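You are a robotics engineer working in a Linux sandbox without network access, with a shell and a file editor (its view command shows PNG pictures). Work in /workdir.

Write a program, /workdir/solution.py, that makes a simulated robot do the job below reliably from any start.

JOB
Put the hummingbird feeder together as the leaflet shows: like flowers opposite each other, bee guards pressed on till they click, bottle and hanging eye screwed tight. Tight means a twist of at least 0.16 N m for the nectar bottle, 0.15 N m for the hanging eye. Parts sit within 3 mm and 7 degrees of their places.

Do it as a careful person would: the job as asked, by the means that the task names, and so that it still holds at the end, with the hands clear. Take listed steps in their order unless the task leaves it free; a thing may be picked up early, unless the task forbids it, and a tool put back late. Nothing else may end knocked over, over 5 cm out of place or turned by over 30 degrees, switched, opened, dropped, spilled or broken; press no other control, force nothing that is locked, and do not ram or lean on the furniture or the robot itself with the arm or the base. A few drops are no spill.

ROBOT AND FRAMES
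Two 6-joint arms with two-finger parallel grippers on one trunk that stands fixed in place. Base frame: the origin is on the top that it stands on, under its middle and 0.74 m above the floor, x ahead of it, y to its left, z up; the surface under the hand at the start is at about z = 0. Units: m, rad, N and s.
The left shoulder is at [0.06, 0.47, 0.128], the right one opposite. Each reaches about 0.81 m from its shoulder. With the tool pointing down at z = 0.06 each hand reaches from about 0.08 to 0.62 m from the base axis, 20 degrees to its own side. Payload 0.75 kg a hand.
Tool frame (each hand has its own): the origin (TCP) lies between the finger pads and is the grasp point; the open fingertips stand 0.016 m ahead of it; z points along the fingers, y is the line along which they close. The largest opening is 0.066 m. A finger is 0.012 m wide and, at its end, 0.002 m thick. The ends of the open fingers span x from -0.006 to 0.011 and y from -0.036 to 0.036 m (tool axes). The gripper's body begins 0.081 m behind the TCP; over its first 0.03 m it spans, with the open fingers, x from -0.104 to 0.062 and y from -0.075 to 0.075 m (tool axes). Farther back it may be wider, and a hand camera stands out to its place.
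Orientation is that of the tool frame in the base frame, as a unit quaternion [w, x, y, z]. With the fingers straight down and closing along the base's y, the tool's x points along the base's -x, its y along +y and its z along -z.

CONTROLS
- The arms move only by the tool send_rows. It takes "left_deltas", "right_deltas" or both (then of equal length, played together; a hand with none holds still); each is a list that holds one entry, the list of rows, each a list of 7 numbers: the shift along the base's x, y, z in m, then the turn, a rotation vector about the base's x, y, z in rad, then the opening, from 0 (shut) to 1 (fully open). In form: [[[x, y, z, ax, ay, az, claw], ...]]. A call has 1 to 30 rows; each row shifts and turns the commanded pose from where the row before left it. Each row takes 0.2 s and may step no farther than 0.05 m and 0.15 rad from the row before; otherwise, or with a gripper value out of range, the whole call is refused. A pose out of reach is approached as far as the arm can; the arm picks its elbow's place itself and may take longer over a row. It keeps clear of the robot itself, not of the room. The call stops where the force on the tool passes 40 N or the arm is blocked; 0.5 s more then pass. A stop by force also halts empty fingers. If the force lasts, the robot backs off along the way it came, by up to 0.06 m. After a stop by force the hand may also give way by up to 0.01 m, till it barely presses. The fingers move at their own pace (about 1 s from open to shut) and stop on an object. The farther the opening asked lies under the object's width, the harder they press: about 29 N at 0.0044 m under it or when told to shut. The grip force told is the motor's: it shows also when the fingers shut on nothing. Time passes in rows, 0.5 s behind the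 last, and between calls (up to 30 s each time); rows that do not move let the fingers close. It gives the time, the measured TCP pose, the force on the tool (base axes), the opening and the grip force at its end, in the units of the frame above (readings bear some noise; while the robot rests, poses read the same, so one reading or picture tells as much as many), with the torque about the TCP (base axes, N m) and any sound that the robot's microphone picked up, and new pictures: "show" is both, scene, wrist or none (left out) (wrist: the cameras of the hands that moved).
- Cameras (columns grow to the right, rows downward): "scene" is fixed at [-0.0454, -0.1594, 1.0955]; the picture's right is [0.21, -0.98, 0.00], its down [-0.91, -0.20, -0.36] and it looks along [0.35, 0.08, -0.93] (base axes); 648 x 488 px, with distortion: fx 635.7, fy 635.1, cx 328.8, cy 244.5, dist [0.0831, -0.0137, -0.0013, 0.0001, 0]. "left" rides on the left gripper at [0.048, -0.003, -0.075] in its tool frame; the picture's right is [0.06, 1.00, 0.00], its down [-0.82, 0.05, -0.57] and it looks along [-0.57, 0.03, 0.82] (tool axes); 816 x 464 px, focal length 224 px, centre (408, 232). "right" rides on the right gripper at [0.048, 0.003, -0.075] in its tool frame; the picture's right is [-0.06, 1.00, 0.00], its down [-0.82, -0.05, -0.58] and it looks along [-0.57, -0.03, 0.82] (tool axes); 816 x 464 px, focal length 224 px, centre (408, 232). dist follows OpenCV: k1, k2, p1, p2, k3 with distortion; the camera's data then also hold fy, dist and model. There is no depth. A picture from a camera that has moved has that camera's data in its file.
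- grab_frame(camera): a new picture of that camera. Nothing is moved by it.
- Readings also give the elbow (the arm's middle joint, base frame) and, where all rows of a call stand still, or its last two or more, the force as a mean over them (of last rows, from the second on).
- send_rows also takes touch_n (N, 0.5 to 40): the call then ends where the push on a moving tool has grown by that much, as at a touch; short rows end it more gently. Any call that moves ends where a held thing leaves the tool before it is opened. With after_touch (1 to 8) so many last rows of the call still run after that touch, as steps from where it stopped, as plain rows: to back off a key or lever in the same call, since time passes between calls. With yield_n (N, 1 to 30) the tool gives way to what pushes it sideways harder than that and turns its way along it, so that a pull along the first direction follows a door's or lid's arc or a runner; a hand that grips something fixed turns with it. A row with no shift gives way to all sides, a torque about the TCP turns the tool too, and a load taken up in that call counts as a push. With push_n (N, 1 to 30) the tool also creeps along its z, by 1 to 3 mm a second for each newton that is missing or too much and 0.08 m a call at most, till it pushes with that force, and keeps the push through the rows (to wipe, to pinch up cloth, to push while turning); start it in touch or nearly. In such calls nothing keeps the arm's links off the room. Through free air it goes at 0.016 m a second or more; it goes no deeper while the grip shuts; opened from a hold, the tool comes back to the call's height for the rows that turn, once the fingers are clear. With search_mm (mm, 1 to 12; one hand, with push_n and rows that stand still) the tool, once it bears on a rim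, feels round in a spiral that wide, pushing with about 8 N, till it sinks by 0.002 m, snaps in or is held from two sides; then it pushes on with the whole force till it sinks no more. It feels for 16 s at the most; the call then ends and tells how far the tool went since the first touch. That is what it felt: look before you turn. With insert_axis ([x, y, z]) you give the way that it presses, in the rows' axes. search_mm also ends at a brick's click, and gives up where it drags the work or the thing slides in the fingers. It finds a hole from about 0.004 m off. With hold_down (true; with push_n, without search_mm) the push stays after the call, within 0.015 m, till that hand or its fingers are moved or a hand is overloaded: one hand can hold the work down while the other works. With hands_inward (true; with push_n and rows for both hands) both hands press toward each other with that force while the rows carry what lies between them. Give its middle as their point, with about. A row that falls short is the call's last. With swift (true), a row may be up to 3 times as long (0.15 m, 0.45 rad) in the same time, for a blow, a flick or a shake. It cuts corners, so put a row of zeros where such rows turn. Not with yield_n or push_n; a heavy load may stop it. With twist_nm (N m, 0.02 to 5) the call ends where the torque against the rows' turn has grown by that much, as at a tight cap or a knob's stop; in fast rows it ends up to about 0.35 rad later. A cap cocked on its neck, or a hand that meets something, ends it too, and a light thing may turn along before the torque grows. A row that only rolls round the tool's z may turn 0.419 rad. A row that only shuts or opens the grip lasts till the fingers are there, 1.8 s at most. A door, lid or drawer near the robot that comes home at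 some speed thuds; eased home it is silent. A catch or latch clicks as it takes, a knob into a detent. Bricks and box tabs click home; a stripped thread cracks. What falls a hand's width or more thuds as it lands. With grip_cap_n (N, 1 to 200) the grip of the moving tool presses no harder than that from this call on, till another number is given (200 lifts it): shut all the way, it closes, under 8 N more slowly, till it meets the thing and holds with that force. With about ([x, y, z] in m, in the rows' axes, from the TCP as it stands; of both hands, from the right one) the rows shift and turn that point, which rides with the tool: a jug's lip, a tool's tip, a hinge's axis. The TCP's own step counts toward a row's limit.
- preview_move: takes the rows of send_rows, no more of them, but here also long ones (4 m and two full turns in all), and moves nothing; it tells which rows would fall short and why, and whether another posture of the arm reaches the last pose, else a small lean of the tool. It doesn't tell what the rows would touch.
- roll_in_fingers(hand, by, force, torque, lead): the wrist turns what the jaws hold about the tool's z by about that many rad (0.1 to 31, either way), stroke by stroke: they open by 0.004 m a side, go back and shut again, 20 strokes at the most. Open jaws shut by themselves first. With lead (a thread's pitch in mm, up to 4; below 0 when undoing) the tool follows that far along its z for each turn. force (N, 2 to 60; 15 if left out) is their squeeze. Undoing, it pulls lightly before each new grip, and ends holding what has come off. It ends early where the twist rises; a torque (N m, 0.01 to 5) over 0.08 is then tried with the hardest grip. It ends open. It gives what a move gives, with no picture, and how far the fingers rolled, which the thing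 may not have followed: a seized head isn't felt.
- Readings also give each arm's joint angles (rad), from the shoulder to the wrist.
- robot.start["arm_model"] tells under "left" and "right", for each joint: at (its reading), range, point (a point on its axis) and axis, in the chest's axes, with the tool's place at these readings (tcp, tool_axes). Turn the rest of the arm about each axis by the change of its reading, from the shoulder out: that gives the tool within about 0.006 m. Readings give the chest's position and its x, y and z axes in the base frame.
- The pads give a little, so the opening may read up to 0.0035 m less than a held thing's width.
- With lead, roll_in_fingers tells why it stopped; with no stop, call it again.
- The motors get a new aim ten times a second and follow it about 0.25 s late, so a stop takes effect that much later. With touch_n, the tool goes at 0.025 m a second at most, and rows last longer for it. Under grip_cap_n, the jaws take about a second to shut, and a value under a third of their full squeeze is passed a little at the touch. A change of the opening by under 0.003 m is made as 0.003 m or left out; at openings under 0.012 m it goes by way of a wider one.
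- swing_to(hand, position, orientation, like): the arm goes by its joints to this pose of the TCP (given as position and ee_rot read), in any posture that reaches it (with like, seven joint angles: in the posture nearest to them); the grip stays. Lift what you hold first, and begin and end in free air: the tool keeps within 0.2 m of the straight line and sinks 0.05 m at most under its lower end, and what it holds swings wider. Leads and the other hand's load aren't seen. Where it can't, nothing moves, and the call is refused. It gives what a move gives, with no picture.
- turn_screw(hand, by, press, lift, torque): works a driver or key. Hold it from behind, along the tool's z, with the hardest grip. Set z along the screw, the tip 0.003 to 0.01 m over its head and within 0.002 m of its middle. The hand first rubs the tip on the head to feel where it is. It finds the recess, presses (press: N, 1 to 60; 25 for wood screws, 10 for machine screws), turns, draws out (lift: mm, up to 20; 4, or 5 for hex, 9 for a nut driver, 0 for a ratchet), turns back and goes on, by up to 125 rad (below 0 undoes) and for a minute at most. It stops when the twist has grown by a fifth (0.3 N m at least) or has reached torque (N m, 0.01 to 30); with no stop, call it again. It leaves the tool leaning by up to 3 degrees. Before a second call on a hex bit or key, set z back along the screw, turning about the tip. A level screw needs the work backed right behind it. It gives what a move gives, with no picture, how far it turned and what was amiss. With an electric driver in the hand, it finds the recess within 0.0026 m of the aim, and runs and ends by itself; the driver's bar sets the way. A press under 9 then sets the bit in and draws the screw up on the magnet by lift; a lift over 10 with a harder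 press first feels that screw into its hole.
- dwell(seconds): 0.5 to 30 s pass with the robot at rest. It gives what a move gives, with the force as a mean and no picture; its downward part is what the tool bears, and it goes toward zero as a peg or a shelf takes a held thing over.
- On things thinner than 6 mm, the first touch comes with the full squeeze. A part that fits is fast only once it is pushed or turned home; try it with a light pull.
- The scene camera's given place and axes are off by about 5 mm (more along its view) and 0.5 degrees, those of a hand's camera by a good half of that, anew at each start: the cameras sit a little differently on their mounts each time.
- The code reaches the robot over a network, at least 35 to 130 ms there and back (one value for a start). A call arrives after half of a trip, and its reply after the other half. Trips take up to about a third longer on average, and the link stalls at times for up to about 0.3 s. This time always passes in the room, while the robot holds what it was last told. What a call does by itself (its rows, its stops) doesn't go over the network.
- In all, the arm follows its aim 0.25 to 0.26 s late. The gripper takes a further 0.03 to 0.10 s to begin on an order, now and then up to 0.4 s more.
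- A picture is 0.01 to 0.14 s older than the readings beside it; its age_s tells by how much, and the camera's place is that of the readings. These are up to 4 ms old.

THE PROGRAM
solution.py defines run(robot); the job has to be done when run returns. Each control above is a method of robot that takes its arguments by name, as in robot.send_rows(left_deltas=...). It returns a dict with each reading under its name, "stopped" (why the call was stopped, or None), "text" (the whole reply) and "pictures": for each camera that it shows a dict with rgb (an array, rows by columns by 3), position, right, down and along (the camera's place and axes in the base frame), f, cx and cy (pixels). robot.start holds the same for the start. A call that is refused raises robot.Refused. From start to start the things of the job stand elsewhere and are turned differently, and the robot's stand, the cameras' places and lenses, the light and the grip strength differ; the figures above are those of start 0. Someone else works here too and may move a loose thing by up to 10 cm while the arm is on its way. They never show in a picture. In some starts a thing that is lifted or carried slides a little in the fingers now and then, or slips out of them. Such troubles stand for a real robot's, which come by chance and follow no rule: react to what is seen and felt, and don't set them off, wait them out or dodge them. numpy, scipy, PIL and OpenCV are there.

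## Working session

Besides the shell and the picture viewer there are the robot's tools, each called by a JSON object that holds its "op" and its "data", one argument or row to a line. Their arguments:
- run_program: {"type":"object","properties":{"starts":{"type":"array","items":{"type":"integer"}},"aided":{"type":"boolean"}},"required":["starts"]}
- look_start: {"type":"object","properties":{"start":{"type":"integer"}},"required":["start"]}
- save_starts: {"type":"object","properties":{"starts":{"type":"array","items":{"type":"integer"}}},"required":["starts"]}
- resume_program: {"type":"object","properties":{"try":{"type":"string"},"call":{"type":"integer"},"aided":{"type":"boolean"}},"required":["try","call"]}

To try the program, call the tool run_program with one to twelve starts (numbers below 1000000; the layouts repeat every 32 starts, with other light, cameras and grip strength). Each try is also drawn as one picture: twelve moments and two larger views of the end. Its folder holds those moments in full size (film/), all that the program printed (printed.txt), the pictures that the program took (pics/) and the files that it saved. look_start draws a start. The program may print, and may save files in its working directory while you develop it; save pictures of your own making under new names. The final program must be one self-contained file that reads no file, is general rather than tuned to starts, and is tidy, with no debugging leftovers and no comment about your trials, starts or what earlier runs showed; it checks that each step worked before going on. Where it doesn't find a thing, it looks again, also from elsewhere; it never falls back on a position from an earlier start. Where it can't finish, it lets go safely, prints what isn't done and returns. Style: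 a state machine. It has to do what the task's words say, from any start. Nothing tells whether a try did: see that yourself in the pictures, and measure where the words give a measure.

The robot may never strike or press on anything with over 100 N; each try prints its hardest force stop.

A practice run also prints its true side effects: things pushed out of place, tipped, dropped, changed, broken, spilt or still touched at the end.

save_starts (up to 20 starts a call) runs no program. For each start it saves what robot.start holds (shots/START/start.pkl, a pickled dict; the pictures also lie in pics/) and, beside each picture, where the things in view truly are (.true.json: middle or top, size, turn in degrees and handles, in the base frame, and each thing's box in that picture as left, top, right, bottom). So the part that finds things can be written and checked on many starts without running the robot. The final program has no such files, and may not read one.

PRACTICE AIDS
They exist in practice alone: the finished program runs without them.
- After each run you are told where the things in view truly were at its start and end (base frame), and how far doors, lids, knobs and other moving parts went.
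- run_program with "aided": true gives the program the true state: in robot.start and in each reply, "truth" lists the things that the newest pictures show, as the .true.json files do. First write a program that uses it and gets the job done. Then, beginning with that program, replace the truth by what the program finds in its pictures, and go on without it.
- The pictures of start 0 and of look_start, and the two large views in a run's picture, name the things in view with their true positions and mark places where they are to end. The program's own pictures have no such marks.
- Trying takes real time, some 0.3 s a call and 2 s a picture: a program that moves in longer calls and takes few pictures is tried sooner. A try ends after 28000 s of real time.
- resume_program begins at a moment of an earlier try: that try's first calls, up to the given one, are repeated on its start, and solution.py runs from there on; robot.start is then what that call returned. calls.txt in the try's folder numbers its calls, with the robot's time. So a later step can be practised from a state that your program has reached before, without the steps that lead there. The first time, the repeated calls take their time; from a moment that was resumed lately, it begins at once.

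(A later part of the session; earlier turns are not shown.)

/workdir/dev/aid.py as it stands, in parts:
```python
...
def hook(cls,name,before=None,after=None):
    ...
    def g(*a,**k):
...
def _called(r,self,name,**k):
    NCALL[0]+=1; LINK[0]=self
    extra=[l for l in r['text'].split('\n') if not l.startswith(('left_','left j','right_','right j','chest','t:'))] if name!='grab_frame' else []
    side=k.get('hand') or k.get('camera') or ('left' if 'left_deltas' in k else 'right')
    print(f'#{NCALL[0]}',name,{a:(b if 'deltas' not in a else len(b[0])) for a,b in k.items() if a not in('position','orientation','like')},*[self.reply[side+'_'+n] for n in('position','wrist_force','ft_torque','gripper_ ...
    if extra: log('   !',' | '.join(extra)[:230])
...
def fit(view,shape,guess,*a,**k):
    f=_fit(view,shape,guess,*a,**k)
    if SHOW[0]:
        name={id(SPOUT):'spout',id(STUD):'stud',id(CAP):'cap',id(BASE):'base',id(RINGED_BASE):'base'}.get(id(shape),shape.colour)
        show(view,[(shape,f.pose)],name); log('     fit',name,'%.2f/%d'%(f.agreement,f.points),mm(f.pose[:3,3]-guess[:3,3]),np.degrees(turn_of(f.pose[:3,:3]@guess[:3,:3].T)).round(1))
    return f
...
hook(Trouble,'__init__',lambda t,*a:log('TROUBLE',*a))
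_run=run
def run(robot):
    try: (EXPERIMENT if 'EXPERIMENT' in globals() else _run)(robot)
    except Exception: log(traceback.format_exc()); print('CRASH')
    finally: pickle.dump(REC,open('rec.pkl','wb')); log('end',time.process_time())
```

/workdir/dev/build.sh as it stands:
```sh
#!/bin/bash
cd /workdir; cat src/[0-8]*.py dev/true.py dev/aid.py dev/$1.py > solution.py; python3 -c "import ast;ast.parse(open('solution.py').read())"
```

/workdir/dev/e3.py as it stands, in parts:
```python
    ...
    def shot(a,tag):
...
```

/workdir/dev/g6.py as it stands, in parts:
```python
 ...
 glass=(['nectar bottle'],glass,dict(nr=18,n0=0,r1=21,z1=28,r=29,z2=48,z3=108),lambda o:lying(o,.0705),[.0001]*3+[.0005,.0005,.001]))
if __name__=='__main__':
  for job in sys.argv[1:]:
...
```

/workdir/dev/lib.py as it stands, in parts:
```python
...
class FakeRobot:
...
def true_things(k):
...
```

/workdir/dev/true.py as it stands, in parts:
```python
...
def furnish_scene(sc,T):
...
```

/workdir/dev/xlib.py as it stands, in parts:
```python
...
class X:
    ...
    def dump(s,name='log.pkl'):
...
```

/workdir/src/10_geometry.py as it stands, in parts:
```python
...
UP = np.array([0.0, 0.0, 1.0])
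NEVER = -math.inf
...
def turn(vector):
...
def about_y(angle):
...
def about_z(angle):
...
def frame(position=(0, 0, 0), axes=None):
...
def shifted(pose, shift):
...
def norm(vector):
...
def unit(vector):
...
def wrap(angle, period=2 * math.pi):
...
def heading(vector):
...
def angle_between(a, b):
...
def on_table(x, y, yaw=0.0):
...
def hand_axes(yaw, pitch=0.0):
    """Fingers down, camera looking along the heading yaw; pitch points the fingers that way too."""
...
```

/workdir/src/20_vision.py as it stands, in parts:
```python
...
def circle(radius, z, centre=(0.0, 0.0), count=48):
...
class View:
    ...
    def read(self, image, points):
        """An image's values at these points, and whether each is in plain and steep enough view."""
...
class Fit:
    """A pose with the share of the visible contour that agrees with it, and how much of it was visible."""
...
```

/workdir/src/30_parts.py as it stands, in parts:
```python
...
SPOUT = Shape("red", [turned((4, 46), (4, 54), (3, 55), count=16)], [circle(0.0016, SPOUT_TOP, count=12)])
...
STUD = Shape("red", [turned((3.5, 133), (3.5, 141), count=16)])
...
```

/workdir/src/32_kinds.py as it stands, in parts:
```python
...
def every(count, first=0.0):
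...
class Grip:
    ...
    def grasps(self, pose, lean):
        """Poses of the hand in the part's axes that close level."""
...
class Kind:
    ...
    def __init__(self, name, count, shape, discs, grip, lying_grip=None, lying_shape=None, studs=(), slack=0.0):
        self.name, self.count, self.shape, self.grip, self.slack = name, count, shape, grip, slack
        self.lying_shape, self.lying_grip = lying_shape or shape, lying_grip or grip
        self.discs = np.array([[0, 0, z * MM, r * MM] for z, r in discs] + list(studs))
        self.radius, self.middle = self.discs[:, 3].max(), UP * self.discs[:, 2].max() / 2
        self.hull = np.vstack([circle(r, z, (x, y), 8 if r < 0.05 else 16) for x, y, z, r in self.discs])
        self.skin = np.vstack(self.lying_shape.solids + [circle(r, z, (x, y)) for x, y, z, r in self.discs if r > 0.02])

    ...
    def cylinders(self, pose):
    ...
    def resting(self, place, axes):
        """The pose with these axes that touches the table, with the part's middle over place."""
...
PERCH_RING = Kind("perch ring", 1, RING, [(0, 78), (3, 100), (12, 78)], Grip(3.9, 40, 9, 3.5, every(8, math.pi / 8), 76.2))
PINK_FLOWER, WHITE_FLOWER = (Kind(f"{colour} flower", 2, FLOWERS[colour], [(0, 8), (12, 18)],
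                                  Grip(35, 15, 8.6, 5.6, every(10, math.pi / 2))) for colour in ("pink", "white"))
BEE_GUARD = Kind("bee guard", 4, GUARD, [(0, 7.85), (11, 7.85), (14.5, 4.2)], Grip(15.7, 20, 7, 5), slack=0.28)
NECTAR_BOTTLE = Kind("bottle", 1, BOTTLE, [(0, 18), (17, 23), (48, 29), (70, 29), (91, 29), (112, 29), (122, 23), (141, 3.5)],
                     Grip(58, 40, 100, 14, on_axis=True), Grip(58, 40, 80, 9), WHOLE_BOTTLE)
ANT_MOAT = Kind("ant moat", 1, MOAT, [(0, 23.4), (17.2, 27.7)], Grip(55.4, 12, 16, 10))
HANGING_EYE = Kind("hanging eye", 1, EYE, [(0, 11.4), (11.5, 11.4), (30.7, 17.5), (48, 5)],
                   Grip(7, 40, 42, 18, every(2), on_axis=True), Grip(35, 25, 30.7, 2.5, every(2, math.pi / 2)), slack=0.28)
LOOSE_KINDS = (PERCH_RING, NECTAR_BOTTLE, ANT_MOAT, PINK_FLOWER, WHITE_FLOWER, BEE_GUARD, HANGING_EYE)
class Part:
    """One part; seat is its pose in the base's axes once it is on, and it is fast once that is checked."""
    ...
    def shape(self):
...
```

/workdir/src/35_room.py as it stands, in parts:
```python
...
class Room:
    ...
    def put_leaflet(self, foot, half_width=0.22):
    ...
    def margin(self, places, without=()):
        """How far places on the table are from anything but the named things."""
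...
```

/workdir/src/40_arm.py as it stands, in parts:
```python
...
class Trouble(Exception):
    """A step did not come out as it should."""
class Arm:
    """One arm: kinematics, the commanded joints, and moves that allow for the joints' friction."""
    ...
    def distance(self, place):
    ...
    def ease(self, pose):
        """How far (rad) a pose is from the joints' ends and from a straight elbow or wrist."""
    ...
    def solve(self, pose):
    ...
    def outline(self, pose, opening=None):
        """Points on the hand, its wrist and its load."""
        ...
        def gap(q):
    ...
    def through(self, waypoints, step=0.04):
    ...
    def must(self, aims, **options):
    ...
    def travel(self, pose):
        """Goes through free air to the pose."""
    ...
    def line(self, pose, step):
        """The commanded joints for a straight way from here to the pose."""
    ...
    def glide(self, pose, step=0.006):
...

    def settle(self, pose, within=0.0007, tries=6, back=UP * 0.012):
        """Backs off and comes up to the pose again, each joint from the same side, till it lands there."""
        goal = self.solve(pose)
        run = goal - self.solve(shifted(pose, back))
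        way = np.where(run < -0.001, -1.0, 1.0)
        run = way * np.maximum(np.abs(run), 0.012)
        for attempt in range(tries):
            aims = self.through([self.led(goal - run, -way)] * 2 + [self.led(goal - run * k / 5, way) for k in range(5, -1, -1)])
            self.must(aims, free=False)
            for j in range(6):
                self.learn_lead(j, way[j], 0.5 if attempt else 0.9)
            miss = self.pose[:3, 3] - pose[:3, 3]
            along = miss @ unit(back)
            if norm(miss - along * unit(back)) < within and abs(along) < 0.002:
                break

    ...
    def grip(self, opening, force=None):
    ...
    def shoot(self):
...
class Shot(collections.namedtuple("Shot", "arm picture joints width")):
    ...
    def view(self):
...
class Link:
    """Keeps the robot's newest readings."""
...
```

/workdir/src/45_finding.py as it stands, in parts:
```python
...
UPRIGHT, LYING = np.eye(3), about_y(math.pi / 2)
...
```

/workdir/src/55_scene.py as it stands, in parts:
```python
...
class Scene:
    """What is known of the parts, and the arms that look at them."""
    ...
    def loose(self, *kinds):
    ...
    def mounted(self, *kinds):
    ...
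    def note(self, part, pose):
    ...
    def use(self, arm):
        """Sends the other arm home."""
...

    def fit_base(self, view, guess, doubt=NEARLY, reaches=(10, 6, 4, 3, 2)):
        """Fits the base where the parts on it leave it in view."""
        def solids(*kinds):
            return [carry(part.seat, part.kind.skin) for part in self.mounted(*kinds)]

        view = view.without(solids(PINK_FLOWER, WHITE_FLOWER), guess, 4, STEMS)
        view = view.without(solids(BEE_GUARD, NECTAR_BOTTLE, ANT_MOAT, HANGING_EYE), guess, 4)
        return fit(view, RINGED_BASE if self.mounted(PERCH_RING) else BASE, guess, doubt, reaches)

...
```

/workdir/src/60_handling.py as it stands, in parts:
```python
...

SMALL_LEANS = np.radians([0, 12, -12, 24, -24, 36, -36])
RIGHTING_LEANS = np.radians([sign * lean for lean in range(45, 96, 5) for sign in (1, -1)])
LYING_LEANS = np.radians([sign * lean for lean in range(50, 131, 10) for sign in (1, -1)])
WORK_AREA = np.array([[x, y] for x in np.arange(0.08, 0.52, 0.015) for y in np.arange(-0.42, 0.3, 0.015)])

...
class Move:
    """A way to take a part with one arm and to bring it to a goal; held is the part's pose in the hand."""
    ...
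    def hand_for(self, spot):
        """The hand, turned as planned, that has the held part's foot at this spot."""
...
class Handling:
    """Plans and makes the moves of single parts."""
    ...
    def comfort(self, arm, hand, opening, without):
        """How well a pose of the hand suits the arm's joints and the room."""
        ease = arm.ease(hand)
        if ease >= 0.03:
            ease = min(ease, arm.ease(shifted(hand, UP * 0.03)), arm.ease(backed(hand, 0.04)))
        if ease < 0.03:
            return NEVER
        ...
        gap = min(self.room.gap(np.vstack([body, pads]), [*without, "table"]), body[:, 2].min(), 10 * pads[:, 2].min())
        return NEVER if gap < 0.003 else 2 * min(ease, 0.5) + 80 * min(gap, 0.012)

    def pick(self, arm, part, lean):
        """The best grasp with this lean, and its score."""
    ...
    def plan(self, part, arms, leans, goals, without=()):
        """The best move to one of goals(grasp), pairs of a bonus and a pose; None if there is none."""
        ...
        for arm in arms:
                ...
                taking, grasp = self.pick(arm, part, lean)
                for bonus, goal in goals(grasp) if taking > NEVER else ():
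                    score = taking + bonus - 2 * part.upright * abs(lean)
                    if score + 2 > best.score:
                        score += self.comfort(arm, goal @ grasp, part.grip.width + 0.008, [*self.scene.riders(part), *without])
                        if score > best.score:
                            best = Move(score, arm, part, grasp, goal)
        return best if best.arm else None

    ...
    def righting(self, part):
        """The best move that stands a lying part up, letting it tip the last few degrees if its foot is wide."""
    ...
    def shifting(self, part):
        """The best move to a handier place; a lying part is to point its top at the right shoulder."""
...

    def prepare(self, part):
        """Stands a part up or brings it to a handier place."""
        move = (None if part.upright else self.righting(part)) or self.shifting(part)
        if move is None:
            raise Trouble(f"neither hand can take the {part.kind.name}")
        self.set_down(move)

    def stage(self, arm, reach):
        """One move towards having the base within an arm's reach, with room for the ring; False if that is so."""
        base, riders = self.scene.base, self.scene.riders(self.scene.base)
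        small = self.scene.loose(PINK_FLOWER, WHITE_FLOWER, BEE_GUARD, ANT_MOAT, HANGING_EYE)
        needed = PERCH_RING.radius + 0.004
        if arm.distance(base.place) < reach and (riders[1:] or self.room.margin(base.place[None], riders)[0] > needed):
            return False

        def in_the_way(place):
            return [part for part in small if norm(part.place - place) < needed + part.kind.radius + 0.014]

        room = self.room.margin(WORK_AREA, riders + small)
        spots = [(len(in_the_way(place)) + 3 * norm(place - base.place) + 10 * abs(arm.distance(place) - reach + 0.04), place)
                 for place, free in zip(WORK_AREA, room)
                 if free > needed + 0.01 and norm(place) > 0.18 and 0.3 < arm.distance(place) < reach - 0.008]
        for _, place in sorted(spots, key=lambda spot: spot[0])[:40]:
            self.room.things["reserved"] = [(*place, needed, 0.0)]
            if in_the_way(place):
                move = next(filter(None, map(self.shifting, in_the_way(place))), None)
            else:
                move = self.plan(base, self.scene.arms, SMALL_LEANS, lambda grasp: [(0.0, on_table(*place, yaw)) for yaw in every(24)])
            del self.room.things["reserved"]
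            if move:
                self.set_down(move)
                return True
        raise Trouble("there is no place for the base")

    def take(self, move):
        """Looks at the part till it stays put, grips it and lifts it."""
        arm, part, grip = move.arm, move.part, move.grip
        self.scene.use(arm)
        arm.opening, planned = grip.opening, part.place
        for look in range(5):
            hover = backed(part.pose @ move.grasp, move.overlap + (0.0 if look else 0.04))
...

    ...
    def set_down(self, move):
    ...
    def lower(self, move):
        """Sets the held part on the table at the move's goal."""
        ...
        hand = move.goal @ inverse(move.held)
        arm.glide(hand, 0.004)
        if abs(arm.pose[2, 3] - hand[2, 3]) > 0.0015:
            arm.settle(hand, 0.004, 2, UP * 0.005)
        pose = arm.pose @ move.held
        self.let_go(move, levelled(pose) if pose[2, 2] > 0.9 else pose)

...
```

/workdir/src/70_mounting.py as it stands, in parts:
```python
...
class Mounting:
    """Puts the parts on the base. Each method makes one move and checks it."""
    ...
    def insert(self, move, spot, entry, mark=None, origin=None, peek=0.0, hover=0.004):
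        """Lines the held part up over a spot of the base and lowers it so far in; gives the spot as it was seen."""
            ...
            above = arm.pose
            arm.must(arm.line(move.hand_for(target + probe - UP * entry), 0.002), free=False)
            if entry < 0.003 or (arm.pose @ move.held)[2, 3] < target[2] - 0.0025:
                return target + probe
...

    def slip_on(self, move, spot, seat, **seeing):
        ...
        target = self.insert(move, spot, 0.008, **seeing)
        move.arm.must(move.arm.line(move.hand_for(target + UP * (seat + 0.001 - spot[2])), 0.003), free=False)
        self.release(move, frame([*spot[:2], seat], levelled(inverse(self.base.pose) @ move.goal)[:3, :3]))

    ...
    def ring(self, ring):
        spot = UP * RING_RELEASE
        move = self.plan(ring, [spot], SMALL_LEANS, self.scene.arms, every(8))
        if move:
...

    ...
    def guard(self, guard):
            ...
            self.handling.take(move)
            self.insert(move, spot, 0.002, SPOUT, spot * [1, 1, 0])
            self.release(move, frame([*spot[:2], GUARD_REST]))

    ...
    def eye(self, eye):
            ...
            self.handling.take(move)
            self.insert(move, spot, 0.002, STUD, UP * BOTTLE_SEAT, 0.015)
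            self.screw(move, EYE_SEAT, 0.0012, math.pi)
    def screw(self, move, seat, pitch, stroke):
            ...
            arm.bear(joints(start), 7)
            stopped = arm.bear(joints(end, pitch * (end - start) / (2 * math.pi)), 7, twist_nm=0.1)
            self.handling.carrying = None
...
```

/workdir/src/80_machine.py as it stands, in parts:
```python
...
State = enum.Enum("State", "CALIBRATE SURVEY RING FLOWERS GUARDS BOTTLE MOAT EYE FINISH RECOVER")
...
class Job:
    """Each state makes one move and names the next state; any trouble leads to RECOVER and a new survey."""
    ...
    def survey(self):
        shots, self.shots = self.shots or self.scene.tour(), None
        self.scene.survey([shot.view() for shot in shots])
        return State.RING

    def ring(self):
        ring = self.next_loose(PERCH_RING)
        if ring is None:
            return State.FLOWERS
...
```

View /workdir/tmp/a.png

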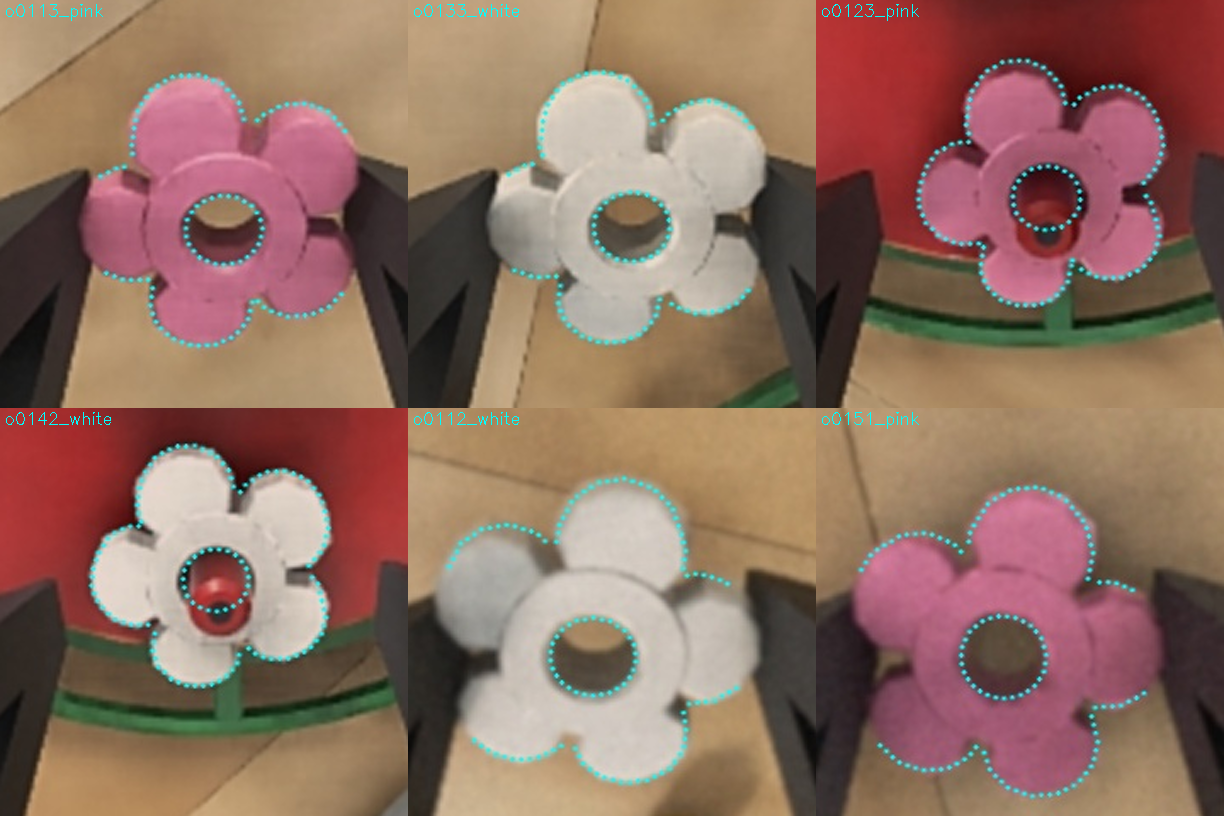

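```bash
cd /workdir && cat > dev/ed.py <<'E'
def sub(f,a,b,n=1):
    f='/workdir/'+f; s=open(f).read(); assert a in s,(f,a); open(f,'w').write(s.replace(a,b,n))
def between(f,a,b,new):
    f='/workdir/'+f; s=open(f).read(); i=s.index(a); j=s.index(b,i) if b else len(s); open(f,'w').write(s[:i]+new+s[j:])
E
cd dev && python3 - <<'E'
from ed import *
sub('src/32_kinds.py','[circle(r, z, (x, y)) for x, y, z, r in self.discs if r > 0.02])','[circle(r, z, (x, y)) for x, y, z, r in self.discs if r > 0.02 or z == 0])')
sub('src/40_arm.py','''    def settle(self''','''    def descend(self, pose, step, slack=0.001):
        """Goes straight down to the pose; where friction leaves the hand short, the command goes a little lower."""
        self.must(self.line(pose, step), free=False)
        for _ in range(3):
            short = self.pose[2, 3] - pose[2, 3]
            if short > slack:
                more = self.solve(shifted(pose, -UP * min(short, 0.003))) - self.solve(pose)
                self.must(self.through([self.aim + more]), free=False)

    def settle(self''')
sub('src/60_handling.py','''        arm.glide(hand, 0.004)
        if abs(arm.pose[2, 3] - hand[2, 3]) > 0.0015:
            arm.settle(hand, 0.004, 2, UP * 0.005)
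''','''        arm.descend(hand, 0.004)
''')
sub('src/60_handling.py','SMALL_LEANS = np.radians([0, 12, -12, 24, -24, 36, -36])','SMALL_LEANS = np.radians([0, 12, -12, 24, -24, 36, -36, 48, -48])')
between('src/60_handling.py','    def prepare(self','    def take(self','''    def prepare(self, part):
        """Stands a part up or brings it to a handier place, or else moves a neighbour that keeps the hands from it."""
        def apart(other):
            return min(norm(np.array(disc[:2]) - part.place) - disc[2] for disc in self.room.things[other])

        near = sorted((other for other in self.scene.loose(*LOOSE_KINDS) if other is not part and apart(other) < 0.08), key=apart)
        move = (None if part.upright else self.righting(part)) or self.shifting(part) or self.clearing(near, part.place, 0.08)
        if move is None:
            raise Trouble(f"neither hand can take the {part.kind.name}")
        self.set_down(move)

    def clearing(self, parts, place, radius):
        """A move that takes one of the parts out of a circle on the table."""
        self.room.things["reserved"] = [(*place, radius, 0.0)]
        move = next(filter(None, map(self.shifting, parts)), None)
        del self.room.things["reserved"]
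        return move

    def stage(self, arm, reach):
        """One move towards having the base within an arm's reach, with room for the ring; False if that is so."""
        base, riders = self.scene.base, self.scene.riders(self.scene.base)
        small = self.scene.loose(PINK_FLOWER, WHITE_FLOWER, BEE_GUARD, ANT_MOAT, HANGING_EYE)
        needed, now = PERCH_RING.radius + 0.002, arm.distance(base.place)

        def in_the_way(place, spare):
            return [part for part in small if norm(part.place - place) < needed + part.kind.radius + spare]

        def cost(place):
            far = arm.distance(place) - reach
            return (len(in_the_way(place, 0.012)) + 3 * norm(place - base.place) + 6 * abs(far + 0.04)
                    + (far > -0.01) * (4 + 40 * far))

        if now < reach and (riders[1:] or self.room.margin(base.place[None], riders + small)[0] > needed):
            move, place, blocking = None, base.place, [] if riders[1:] else in_the_way(base.place, 0.0)
            if not blocking:
                return False
        else:
            spots = [(-cost(place), place) for place, free in zip(WORK_AREA, self.room.margin(WORK_AREA, riders + small))
                     if free > needed + 0.01 and norm(place) > 0.18 and 0.3 < arm.distance(place) < max(reach, now - 0.03)]
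            goals = [(bonus - 0.2 * abs(wrap(spin)), on_table(*place, heading(base.pose[:3, 0]) + spin))
                     for bonus, place in spots for spin in every(12)]
            move = self.plan(base, self.scene.arms, SMALL_LEANS, lambda grasp: goals, small)
            place = move and move.goal[:2, 3]
            blocking = move and in_the_way(place, 0.012)
        move = self.clearing(blocking, place, needed) if blocking else move
        if move is None:
            raise Trouble("there is no place for the base")
        self.set_down(move)
        return True

''')
sub('src/60_handling.py','''                for bonus, goal in goals(grasp) if taking > NEVER else ():
                    score = taking + bonus - 2 * part.upright * abs(lean)
                    if score + 2 > best.score:
                        score += self.comfort(arm, goal @ grasp, part.grip.width + 0.008, [*self.scene.riders(part), *without])
                        if score > best.score:
                            best = Move(score, arm, part, grasp, goal)
''','''                for bonus, goal in sorted(goals(grasp), key=lambda option: -option[0]) if taking > NEVER else ():
                    score = taking + bonus - 2 * part.upright * abs(lean)
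                    if score + MOST_COMFORT < best.score:
                        break
                    score += self.comfort(arm, goal @ grasp, part.grip.width + 0.008, [*self.scene.riders(part), *without])
                    if score > best.score:
                        best = Move(score, arm, part, grasp, goal)
''')
sub('src/60_handling.py','WORK_AREA =','MOST_COMFORT = 2.0\nWORK_AREA =')
sub('src/60_handling.py','2 * min(ease, 0.5) + 80 * min(gap, 0.012)','min(ease / 0.5, 1.0) + min(gap / 0.012, 1.0)')
sub('src/70_mounting.py','''            arm.must(arm.line(move.hand_for(target + probe - UP * entry), 0.002), free=False)
            if entry < 0.003 or (arm.pose @ move.held)[2, 3] < target[2] - 0.0025:''','''            arm.descend(move.hand_for(target + probe - UP * entry), 0.002, entry / 2)
            if (arm.pose @ move.held)[2, 3] < target[2] - entry / 3:''')
sub('src/70_mounting.py','''move.arm.must(move.arm.line(move.hand_for(target + UP * (seat + 0.001 - spot[2])), 0.003), free=False)''','''move.arm.descend(move.hand_for(target + UP * (seat + 0.001 - spot[2])), 0.003, 0.002)''')
sub('src/70_mounting.py','self.insert(move, spot, 0.002, SPOUT, spot * [1, 1, 0])','self.insert(move, spot, 0.0045, SPOUT, spot * [1, 1, 0], 0.009)')
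sub('src/70_mounting.py','self.insert(move, spot, 0.002, STUD','self.insert(move, spot, 0.003, STUD')
sub('src/70_mounting.py','SMALL_LEANS, self.scene.arms, every(8)','SMALL_LEANS[:7], self.scene.arms, every(8)')
sub('src/55_scene.py','''    def fit_base(self''','''    def overlook(self, place):
        """A picture from right above a place, in a list; it is empty if no camera gets there."""
        options = [(arm, frame([*place, z], hand_axes(yaw, pitch)) @ frame(-arm.seat[:3, 3]))
                   for pitch in (0.0, 0.3, 0.6) for z in (0.26, 0.32) for arm in self.arms[::-1] for yaw in every(12)]
        for arm, pose in options:
            if arm.ease(pose) > 0.1 and self.room.gap(arm.outline(pose)) > 0.03:
                self.use(arm)
                arm.travel(pose)
                return [arm.shoot()]
        return []

    @property
    def complete(self):
        return len(self.parts) == sum(kind.count for kind in LOOSE_KINDS)

    def fit_base(self''')
sub('src/80_machine.py','''        self.scene.survey([shot.view() for shot in shots])
''','''        self.scene.survey([shot.view() for shot in shots])
        if not self.scene.complete:
            for tall in [self.scene.base] + self.scene.loose(NECTAR_BOTTLE, ANT_MOAT):
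                shots += self.scene.overlook(tall.place)
            self.scene.survey([shot.view() for shot in shots])
''')
sub('dev/aid.py',"'chest','t:'))","'chest','t:','stops so far'))")
sub('dev/aid.py',"    if SHOW[0]:\n","    if SHOW[0]:\n        FITS.append((NCALL[0],shape.colour,guess,f.pose,f.agreement))\n")
sub('dev/aid.py',"REC=[]","REC=[]; FITS=[]; SHOTS={}")
sub('dev/aid.py',"pickle.dump(REC,open('rec.pkl','wb'))","pickle.dump(dict(REC=REC,FITS=FITS,SHOTS=SHOTS,CAL={k:(a.zero,a.seat) for k,a in ARMS.items()}),open('rec.pkl','wb'))")
sub('dev/aid.py',"_run=run","""ARMS={}
def _shot(r,a): ARMS[a.side]=a; SHOTS[NCALL[0]]=dict(side=a.side,q=r.joints,w=r.width,truth=a.link.reply.get('truth'),**{k:r.picture[k] for k in('f','cx','cy')})
hook(Arm,'shoot',after=_shot)
_run=run""")
E
cat > dry.py <<'E'
# kinematic dry run: perfect arms, no vision
from lib import *
import lib,time,traceback
class Dummy:
    def without(s,*a,**k): return s
def dry(k,jolt=None,verbose=False):
    job=Job(FakeRobot(k)); sc=job.scene; T=true_things(k); furnish_scene(sc,T); sc.parts.remove(sc.base); sc.room.things.pop('leaflet',None)
    o=[o for o in T if o['name']=='leaflet']; o=o[0] if o else dict(centre=[.59,0],yaw=-90); y=math.radians(o['yaw']+90)
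    sc.room.put_leaflet(on_table(*o['centre'][:2],y)@frame([-.092,0,0])); rng=np.random.default_rng(k+100*(jolt or 0))
    for p in sc.loose(NECTAR_BOTTLE):
        if not p.upright:
            for _ in range(200):
                P=p.kind.resting(p.place,about_z(rng.uniform(0,6.28))@LYING); c=np.array(p.kind.cylinders(P))
                if (sc.room.margin(c[:,:2],[p])-c[:,2]).min()>.002: sc.note(p,P); break
    if jolt:
        p=([sc.base]*4+sc.parts)[rng.integers(4+len(sc.parts))]
        for _ in range(200):
            a=rng.uniform(0,6.28); P=shifted(p.pose,about_z(a)[:,0]*rng.uniform(.05,.1)); c=np.array(p.kind.cylinders(P))
            if (sc.room.margin(c[:,:2],[p])-c[:,2]).min()>.004 and abs(P[1,3])<.53: sc.note(p,P); break
    Q={a:a.solve(a.home) for a in sc.arms}; M=[]; cur=[None]; gaps=[1]
    for a in sc.arms: a.aim=Q[a]; a.adrift=False; a.lead*=0
    Arm.joints=property(lambda a:Q[a]); Arm.width=property(lambda a:max(a.opening,cur[0].grip.width if cur[0] else 0)); Arm.look=lambda a:Dummy()
    def send(a,aims,free=True,**o):
        for q in aims: assert (q>a.limits[:,0]-.02).all() and (q<a.limits[:,1]+.02).all(),'limit'
        a.aim=Q[a]=aims[-1]; return 'twist' if 'twist_nm' in o and rng.random()<.4 else None
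    Arm.send=send; Arm.strain=lambda a,q,f:0*q; Link.heard=lambda *a:True; Mounting.tighten=lambda s,q:True
    lib.fit=lambda v,s,g,*a,**k:Fit(g,1,200); lib.fit_resting=lambda v,k,g:Fit(g,1,200)
    def take(h,m): cur[0]=m; M.append(m.part.kind.name.split()[-1][:2]+m.arm.side[0].upper()*(m.arm is sc.left)+('%d'%round(math.degrees(angle_between((m.part.pose@m.grasp)[:3,2],-UP)))).lstrip('0')+('^' if not m.part.upright and m.goal[2,2]>.9 else '' if m.goal[2,3]>.02 and m.part.upright else '>')); _take(h,m)
    Handling.take=take
    def screw(s,m,seat,*a):
        try: _screw(s,m,seat,*a)
        except Trouble as t:
            if 'screwed' not in str(t): raise
    Mounting.screw=screw
    st=State.RING; t=time.time()
    try:
        while st is not State.FINISH and len(M)<45: st=getattr(job,st.name.lower())()
    except Trouble as e: M.append(f'TROUBLE {e} base {sc.base.place}')
    except AssertionError as e: M.append('ASSERT '+traceback.format_exc()[-600:])
    return M,time.time()-t,job
_take=Handling.take; _screw=Mounting.screw; _j=Arm.joints; _w=Arm.width
def one(k,j=0):
    Arm.joints,Arm.width=_j,_w
    return dry(k,j)
if __name__=='__main__':
    N=[]
    for j in eval(sys.argv[1]):
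      for k in eval(sys.argv[2]):
        M,t,job=one(k,j); N.append(len(M))
        if len(M)>int(sys.argv[3]) or M[-1][:4] in('TROU','ASSE') or not job.scene.mounted(HANGING_EYE): print(k,j,len(M),'%.0fs'%t,' '.join(m for m in M if len(m)>2),flush=True)
    print('moves',np.mean(N),max(N))
E
(timeout 560 python3 dry.py [0] "range(0,32,2)" 0 > ../tmp/d0.txt 2>&1 &  timeout 560 python3 dry.py [0] "range(1,32,2)" 0 > ../tmp/d1.txt 2>&1; wait); cat ../tmp/d0.txt ../tmp/d1.txt | cut -c1-260
```

```text
0 0 2 0s riL36 TROUBLE the left arm has no free way base [ 0.303 -0.023]
2 0 2 0s riL36 TROUBLE the left arm has no free way base [0.27 0.05]
4 0 2 0s riL36 TROUBLE the left arm has no free way base [ 0.228 -0.002]
6 0 2 0s riL36 TROUBLE the left arm has no free way base [ 0.243 -0.053]
8 0 2 0s riL36 TROUBLE the left arm has no free way base [ 0.332 -0.009]
10 0 45 6s baL> riL> ri24> ri> ri> ri> ri> ri> ri> ri> ri> ri> ri> ri> ri> ri> ri> ri> ri> ri> ri> ri> ri> ri> ri> ri> ri> ri> ri> ri> ri> ri> ri> ri> ri> ri> ri> ri> ri> ri> ri> ri> ri> ri> ri>
12 0 2 0s riL36 TROUBLE the left arm has no free way base [0.232 0.013]
14 0 2 0s riL36 TROUBLE the left arm has no free way base [0.33  0.065]
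16 0 3 0s fl> riL36 TROUBLE the left arm has no free way base [0.25  0.001]
18 0 2 0s riL36 TROUBLE the left arm has no free way base [0.292 0.022]
20 0 2 0s riL36 TROUBLE the left arm has no free way base [0.233 0.064]
22 0 2 0s riL36 TROUBLE the left arm has no free way base [0.315 0.017]
24 0 2 0s riL36 TROUBLE the left arm has no free way base [0.213 0.041]
26 0 2 0s riL36 TROUBLE the left arm has no free way base [0.295 0.018]
28 0 2 0s riL36 TROUBLE the left arm has no free way base [ 0.285 -0.036]
30 0 2 0s riL36 TROUBLE the left arm has no free way base [0.199 0.072]
moves 4.75 45
1 0 2 0s fl12> TROUBLE there is no place for the base base [0.32 0.  ]
3 0 2 0s riL36 TROUBLE the left arm has no free way base [ 0.262 -0.038]
5 0 3 0s gu> riL36 TROUBLE the left arm has no free way base [0.312 0.069]
7 0 2 0s riL36 TROUBLE the left arm has no free way base [ 0.187 -0.019]
9 0 2 0s riL36 TROUBLE the left arm has no free way base [ 0.214 -0.017]
11 0 2 0s riL36 TROUBLE the left arm has no free way base [ 0.196 -0.032]
13 0 2 0s riL36 TROUBLE the left arm has no free way base [ 0.26  -0.034]
15 0 2 0s riL36 TROUBLE the left arm has no free way base [0.299 0.103]
17 0 2 0s riL36 TROUBLE the left arm has no free way base [0.175 0.037]
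19 0 2 0s riL36 TROUBLE the left arm has no free way base [ 0.18  -0.024]
21 0 3 0s ey6> riL36 TROUBLE the left arm has no free way base [ 0.32 -0.05]
23 0 2 0s riL36 TROUBLE the left arm has no free way base [0.221 0.075]
25 0 4 1s fl> ba> riL36 TROUBLE the left arm has no free way base [ 0.155 -0.12 ]
27 0 2 0s riL36 TROUBLE the left arm has no free way base [ 0.208 -0.082]
29 0 2 0s riL36 TROUBLE the left arm has no free way base [ 0.336 -0.014]
31 0 2 0s riL36 TROUBLE the left arm has no free way base [0.384 0.023]
moves 2.25 4
```

```bash
cd /workdir/dev && sed -i "s/sc.parts.remove(sc.base);/sc.parts.remove(sc.base); job.mounting.base=sc.base;/" dry.py && cat > dry2.sh <<'E'
(timeout 570 python3 dry.py $1 "range(0,32,2)" $2 > ../tmp/d0.txt 2>&1 &  timeout 570 python3 dry.py $1 "range(1,32,2)" $2 > ../tmp/d1.txt 2>&1; wait); cat ../tmp/d0.txt ../tmp/d1.txt | cut -c1-230
E
export OMP_NUM_THREADS=1; bash dry2.sh [0] 0
```

```text
0 0 16 10s riL ba> fl12 flL> bo20^ eyL39^
2 0 12 2s riL fl> ba> fl12 TROUBLE neither hand can take the bottle base [ 0.47 -0.36]
4 0 16 10s riL fl> ba> fl24 bo45^ ey49^
6 0 9 1s riL TROUBLE neither hand can take the bee guard base [ 0.243 -0.053]
8 0 17 10s riL ba> flL12> bo20> bo25^ ey34^
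10 0 16 8s baL> riL ba12> fl24 bo25^ eyL39^
12 0 16 9s riL fl> ba> fl12 gu12 bo35^ ey39^
14 0 17 8s riL fl> fl> baL> bo40^ eyL34^
16 0 3 1s fl> riL TROUBLE there is no place for the base base [0.25  0.001]
18 0 17 9s riL ba> bo1> flL> bo26^ ey49^
20 0 18 8s riL fl> baL> bo1> fl12 bo21^ mo12> eyL24^
22 0 2 0s riL TROUBLE there is no place for the base base [0.315 0.017]
24 0 17 6s riL fl> ba> flL> bo25^ eyL26> TROUBLE the left arm has no free way base [ 0.2   -0.075]
26 0 3 1s riL mo> TROUBLE there is no place for the base base [0.295 0.018]
28 0 16 7s riL fl> ba> bo25^ ey39^
30 0 15 7s riL ba> fl24 bo25^ ey39^
moves 13.125 18
1 0 2 0s fl12> TROUBLE there is no place for the base base [0.32 0.  ]
3 0 14 9s riL ba> eyL34^
5 0 17 9s gu> riL mo> ba12> bo45^ eyL19^
7 0 10 1s riL ba> TROUBLE no loose bee guard is to be seen base [ 0.17 -0.06]
9 0 16 8s riL ba> fl24 guL> bo4^ eyL49^ TROUBLE the left arm has no free way base [ 0.2   -0.075]
11 0 15 10s riL fl12 flL24> bo30^ ey29^
13 0 15 8s riL ba> bo30^ eyL39^
15 0 45 24s riL ba24> bo35^ mo12> eyL16> ey4> ey4> ey4> ey4> ey4> ey4> ey4> ey4> ey4> ey4> ey4> ey4> ey4> ey4> ey4> ey4> ey4> ey4> ey4> ey4> ey4> ey4> ey4> ey4> ey4> ey4> ey4> ey4> ey4> ey4>
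17 0 17 8s riL fl> mo> ba> bo35^ ey39^
19 0 16 7s riL ba> gu12 bo45^ mo12> ey39^
21 0 45 22s ey6> riL ba> fl24 bo25^ ey6> ey6> ey6> ey6> ey6> ey6> ey6> ey6> ey6> ey6> ey6> ey6> ey6> ey6> ey6> ey6> ey6> ey6> ey6> ey6> ey6> ey6> ey6> ey6> ey6> ey6> ey6> ey6> ey6> ey6> ey6>
23 0 2 0s riL TROUBLE there is no place for the base base [0.221 0.075]
25 0 16 8s fl> ba> riL fl24 bo25^ ey39^
27 0 15 7s riL fl12 gu12 bo29> bo26^ ey39^
29 0 2 0s riL TROUBLE there is no place for the base base [ 0.336 -0.014]
31 0 16 7s riL mo> ba12> fl24 bo45^ eyL19^
moves 16.4375 45
```

```bash
cd /workdir/dev && cat > p2.py <<'E'
from lib import *
sc=Scene(FakeRobot(0)); h=Handling(sc); a=sc.right; sc.room.put_leaflet(on_table(2,0)); az=.5
D=np.arange(.16,.72,.04)
print('dist      ',' '.join('%3d'%(d*100) for d in D))
def at(d): return a.shoulder[:2]+d*about_z(az)[:2,0]
for lean in SMALL_LEANS[:9:1]:
    print('guard %4d'%np.degrees(lean),' '.join('%3s'%('.' if s==NEVER else '%.1f'%s) for s in [h.pick(a,Part(BEE_GUARD,on_table(*at(d))),lean)[0] for d in D]))
for kind,ax in ((HANGING_EYE,about_y(math.radians(104))@about_z(math.pi/2)),(NECTAR_BOTTLE,LYING)):
  print(kind.name,'rows: lean; cells: pick headings of 12 (0=top outward, 6=top to shoulder) | place ok')
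  for lean in np.radians([45,55,65,75,-45,-55,-65,-75]):
    row=[]; pl=''
    for d in (.22,.3,.38,.46,.54,.62):
        R=[h.pick(a,Part(kind,kind.resting(at(d),about_z(az+y)@ax)),lean) for y in every(12)]
        row.append(''.join('#' if r[0]>NEVER else '.' for r in R)); g=[r[1] for r in R if r[0]>NEVER] or kind.lying_grip.grasps(kind.resting(at(d),ax),lean)
        back=unit(np.cross(UP,g[0][:3,2])); pl+='%3d'%sum(h.comfort(a,kind.resting(at(d),about_z(y)@turn(back*kind.slack))@g[0],.04,[])>NEVER for y in every(18))
    print('%4d'%np.degrees(lean),' '.join(row),'|',pl)
E
python3 p2.py
```

```text
dist        16  20  24  28  32  36  40  44  48  52  56  60  64  68
guard    0 1.3 1.5 1.8 2.0 2.0 2.0 2.0 2.0 2.0 1.8 1.5   .   .   .
guard   12 1.4 1.7 1.9 2.0 2.0 2.0 2.0 2.0 2.0 2.0 1.8 1.5   .   .
guard  -12 1.5 1.8 2.0 2.0 2.0 2.0 2.0 2.0 2.0 2.0 1.8 1.5   .   .
guard   24 1.6 1.7 2.0 2.0 2.0 2.0 2.0 2.0 2.0 2.0 2.0 1.8 1.5   .
guard  -24 1.8 2.0 2.0 2.0 2.0 2.0 2.0 2.0 2.0 2.0 2.0 1.8 1.4   .
guard   36 1.5 1.7 1.9 2.0 2.0 2.0 2.0 2.0 2.0 2.0 2.0 1.9 1.7 1.4
guard  -36 2.0 2.0 2.0 2.0 2.0 2.0 2.0 2.0 2.0 2.0 2.0 1.9 1.7 1.4
guard   48 1.3 1.5 1.7 1.8 2.0 2.0 2.0 2.0 2.0 2.0 2.0 1.8 1.7 1.4
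guard  -48   .   .   .   .   .   .   .   .   .   .   .   .   .   .
hanging eye rows: lean; cells: pick headings of 12 (0=top outward, 6=top to shoulder) | place ok
  45 ............ ............ ............ ............ ............ ............ |  14 16 17 17 11  7
  55 ............ ............ ............ ............ ............ ............ |  12 14 15 12 11  7
  65 #####...#### ######.##### ######.##### ..####.####. ...###.###.. ....##.##... |  10 14 14 12  8  6
  75 #####...#### ######.##### ######.##### .#####.##### ...###.###.. ....##.##... |  10 12 12 10  8  6
 -45 ............ ............ ............ ............ ............ ............ |  15 17 17 16 10  6
 -55 ..###...###. .#####.##### ..####.####. ..####.####. ...###.###.. ....##.##... |  15 17 17 12 10  6
 -65 ..###...###. .#####.##### .#####.##### ..####.####. ...###.###.. ....#####... |  13 16 14 12  8  6
 -75 .####...#### .#####.##### .#####.##### .########### ...#######.. ....#####... |   0  0  0  0  0  0
bottle rows: lean; cells: pick headings of 12 (0=top outward, 6=top to shoulder) | place ok
  45 #####...#### ######.##### .#####.##### ..####.####. ...###.###.. ....##.##... |  13 15 12 10 10  7
  55 #####...#### ######.##### ######.##### ..####.####. ...###.###.. ....##.##... |  11 13 12 11  9  7
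  65 ######.##### ######.##### ######.##### ######.##### ...###.###.. ....##.##... |  10 12 12 10 10  8
  75 ######.##### ######.##### ######.##### ######.##### ..####.####. .....#.#.... |  10  9  9  8  8  7
 -45 ..###...###. .#####.##### .#####.##### ..####.####. ...###.###.. ....##.##... |  14 17 12 10 10  7
 -55 .####...#### .#####.##### .#####.##### ..####.####. ...#######.. ....#####... |  14 13 12 11  9  6
 -65 .#####.##### .########### .########### .########### ...#######.. ....#####... |  12 12 12 10 10  8
 -75 .########### .########### .########### .########### ..#########. .....###.... |   0  0  0  0  0  0
```

```bash
cd /workdir; ls; wc -l src/*.py dev/*.py | tail -60
```

```text
dev
pics
runs
shots
solution.py
src
start0
tmp
    96 src/10_geometry.py
   212 src/20_vision.py
    68 src/30_parts.py
    83 src/32_kinds.py
    49 src/35_room.py
   293 src/40_arm.py
   177 src/45_finding.py
    93 src/50_calibration.py
   179 src/55_scene.py
   247 src/60_handling.py
   223 src/70_mounting.py
   115 src/80_machine.py
    65 dev/aid.py
     9 dev/b1.py
    26 dev/b2.py
    28 dev/ba.py
    79 dev/ba2.py
    11 dev/c1.py
    14 dev/d1.py
    12 dev/d2.py
    51 dev/dry.py
    27 dev/e1.py
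    36 dev/e10.py
    64 dev/e11.py
    22 dev/e12.py
    43 dev/e2.py
    30 dev/e3.py
    19 dev/e4.py
    23 dev/e5.py
     3 dev/e6.py
    14 dev/e7.py
    51 dev/e8.py
    66 dev/e9.py
     4 dev/ed.py
     1 dev/full.py
    22 dev/g1.py
    18 dev/g2.py
    30 dev/g3.py
    39 dev/g4.py
    33 dev/g5.py
    39 dev/g6.py
    12 dev/k1.py
    57 dev/lib.py
    14 dev/mont.py
    15 dev/p1.py
    16 dev/p2.py
    24 dev/sv.py
    16 dev/t.py
    16 dev/true.py
    15 dev/v1.py
    61 dev/xlib.py
  2960 total
```

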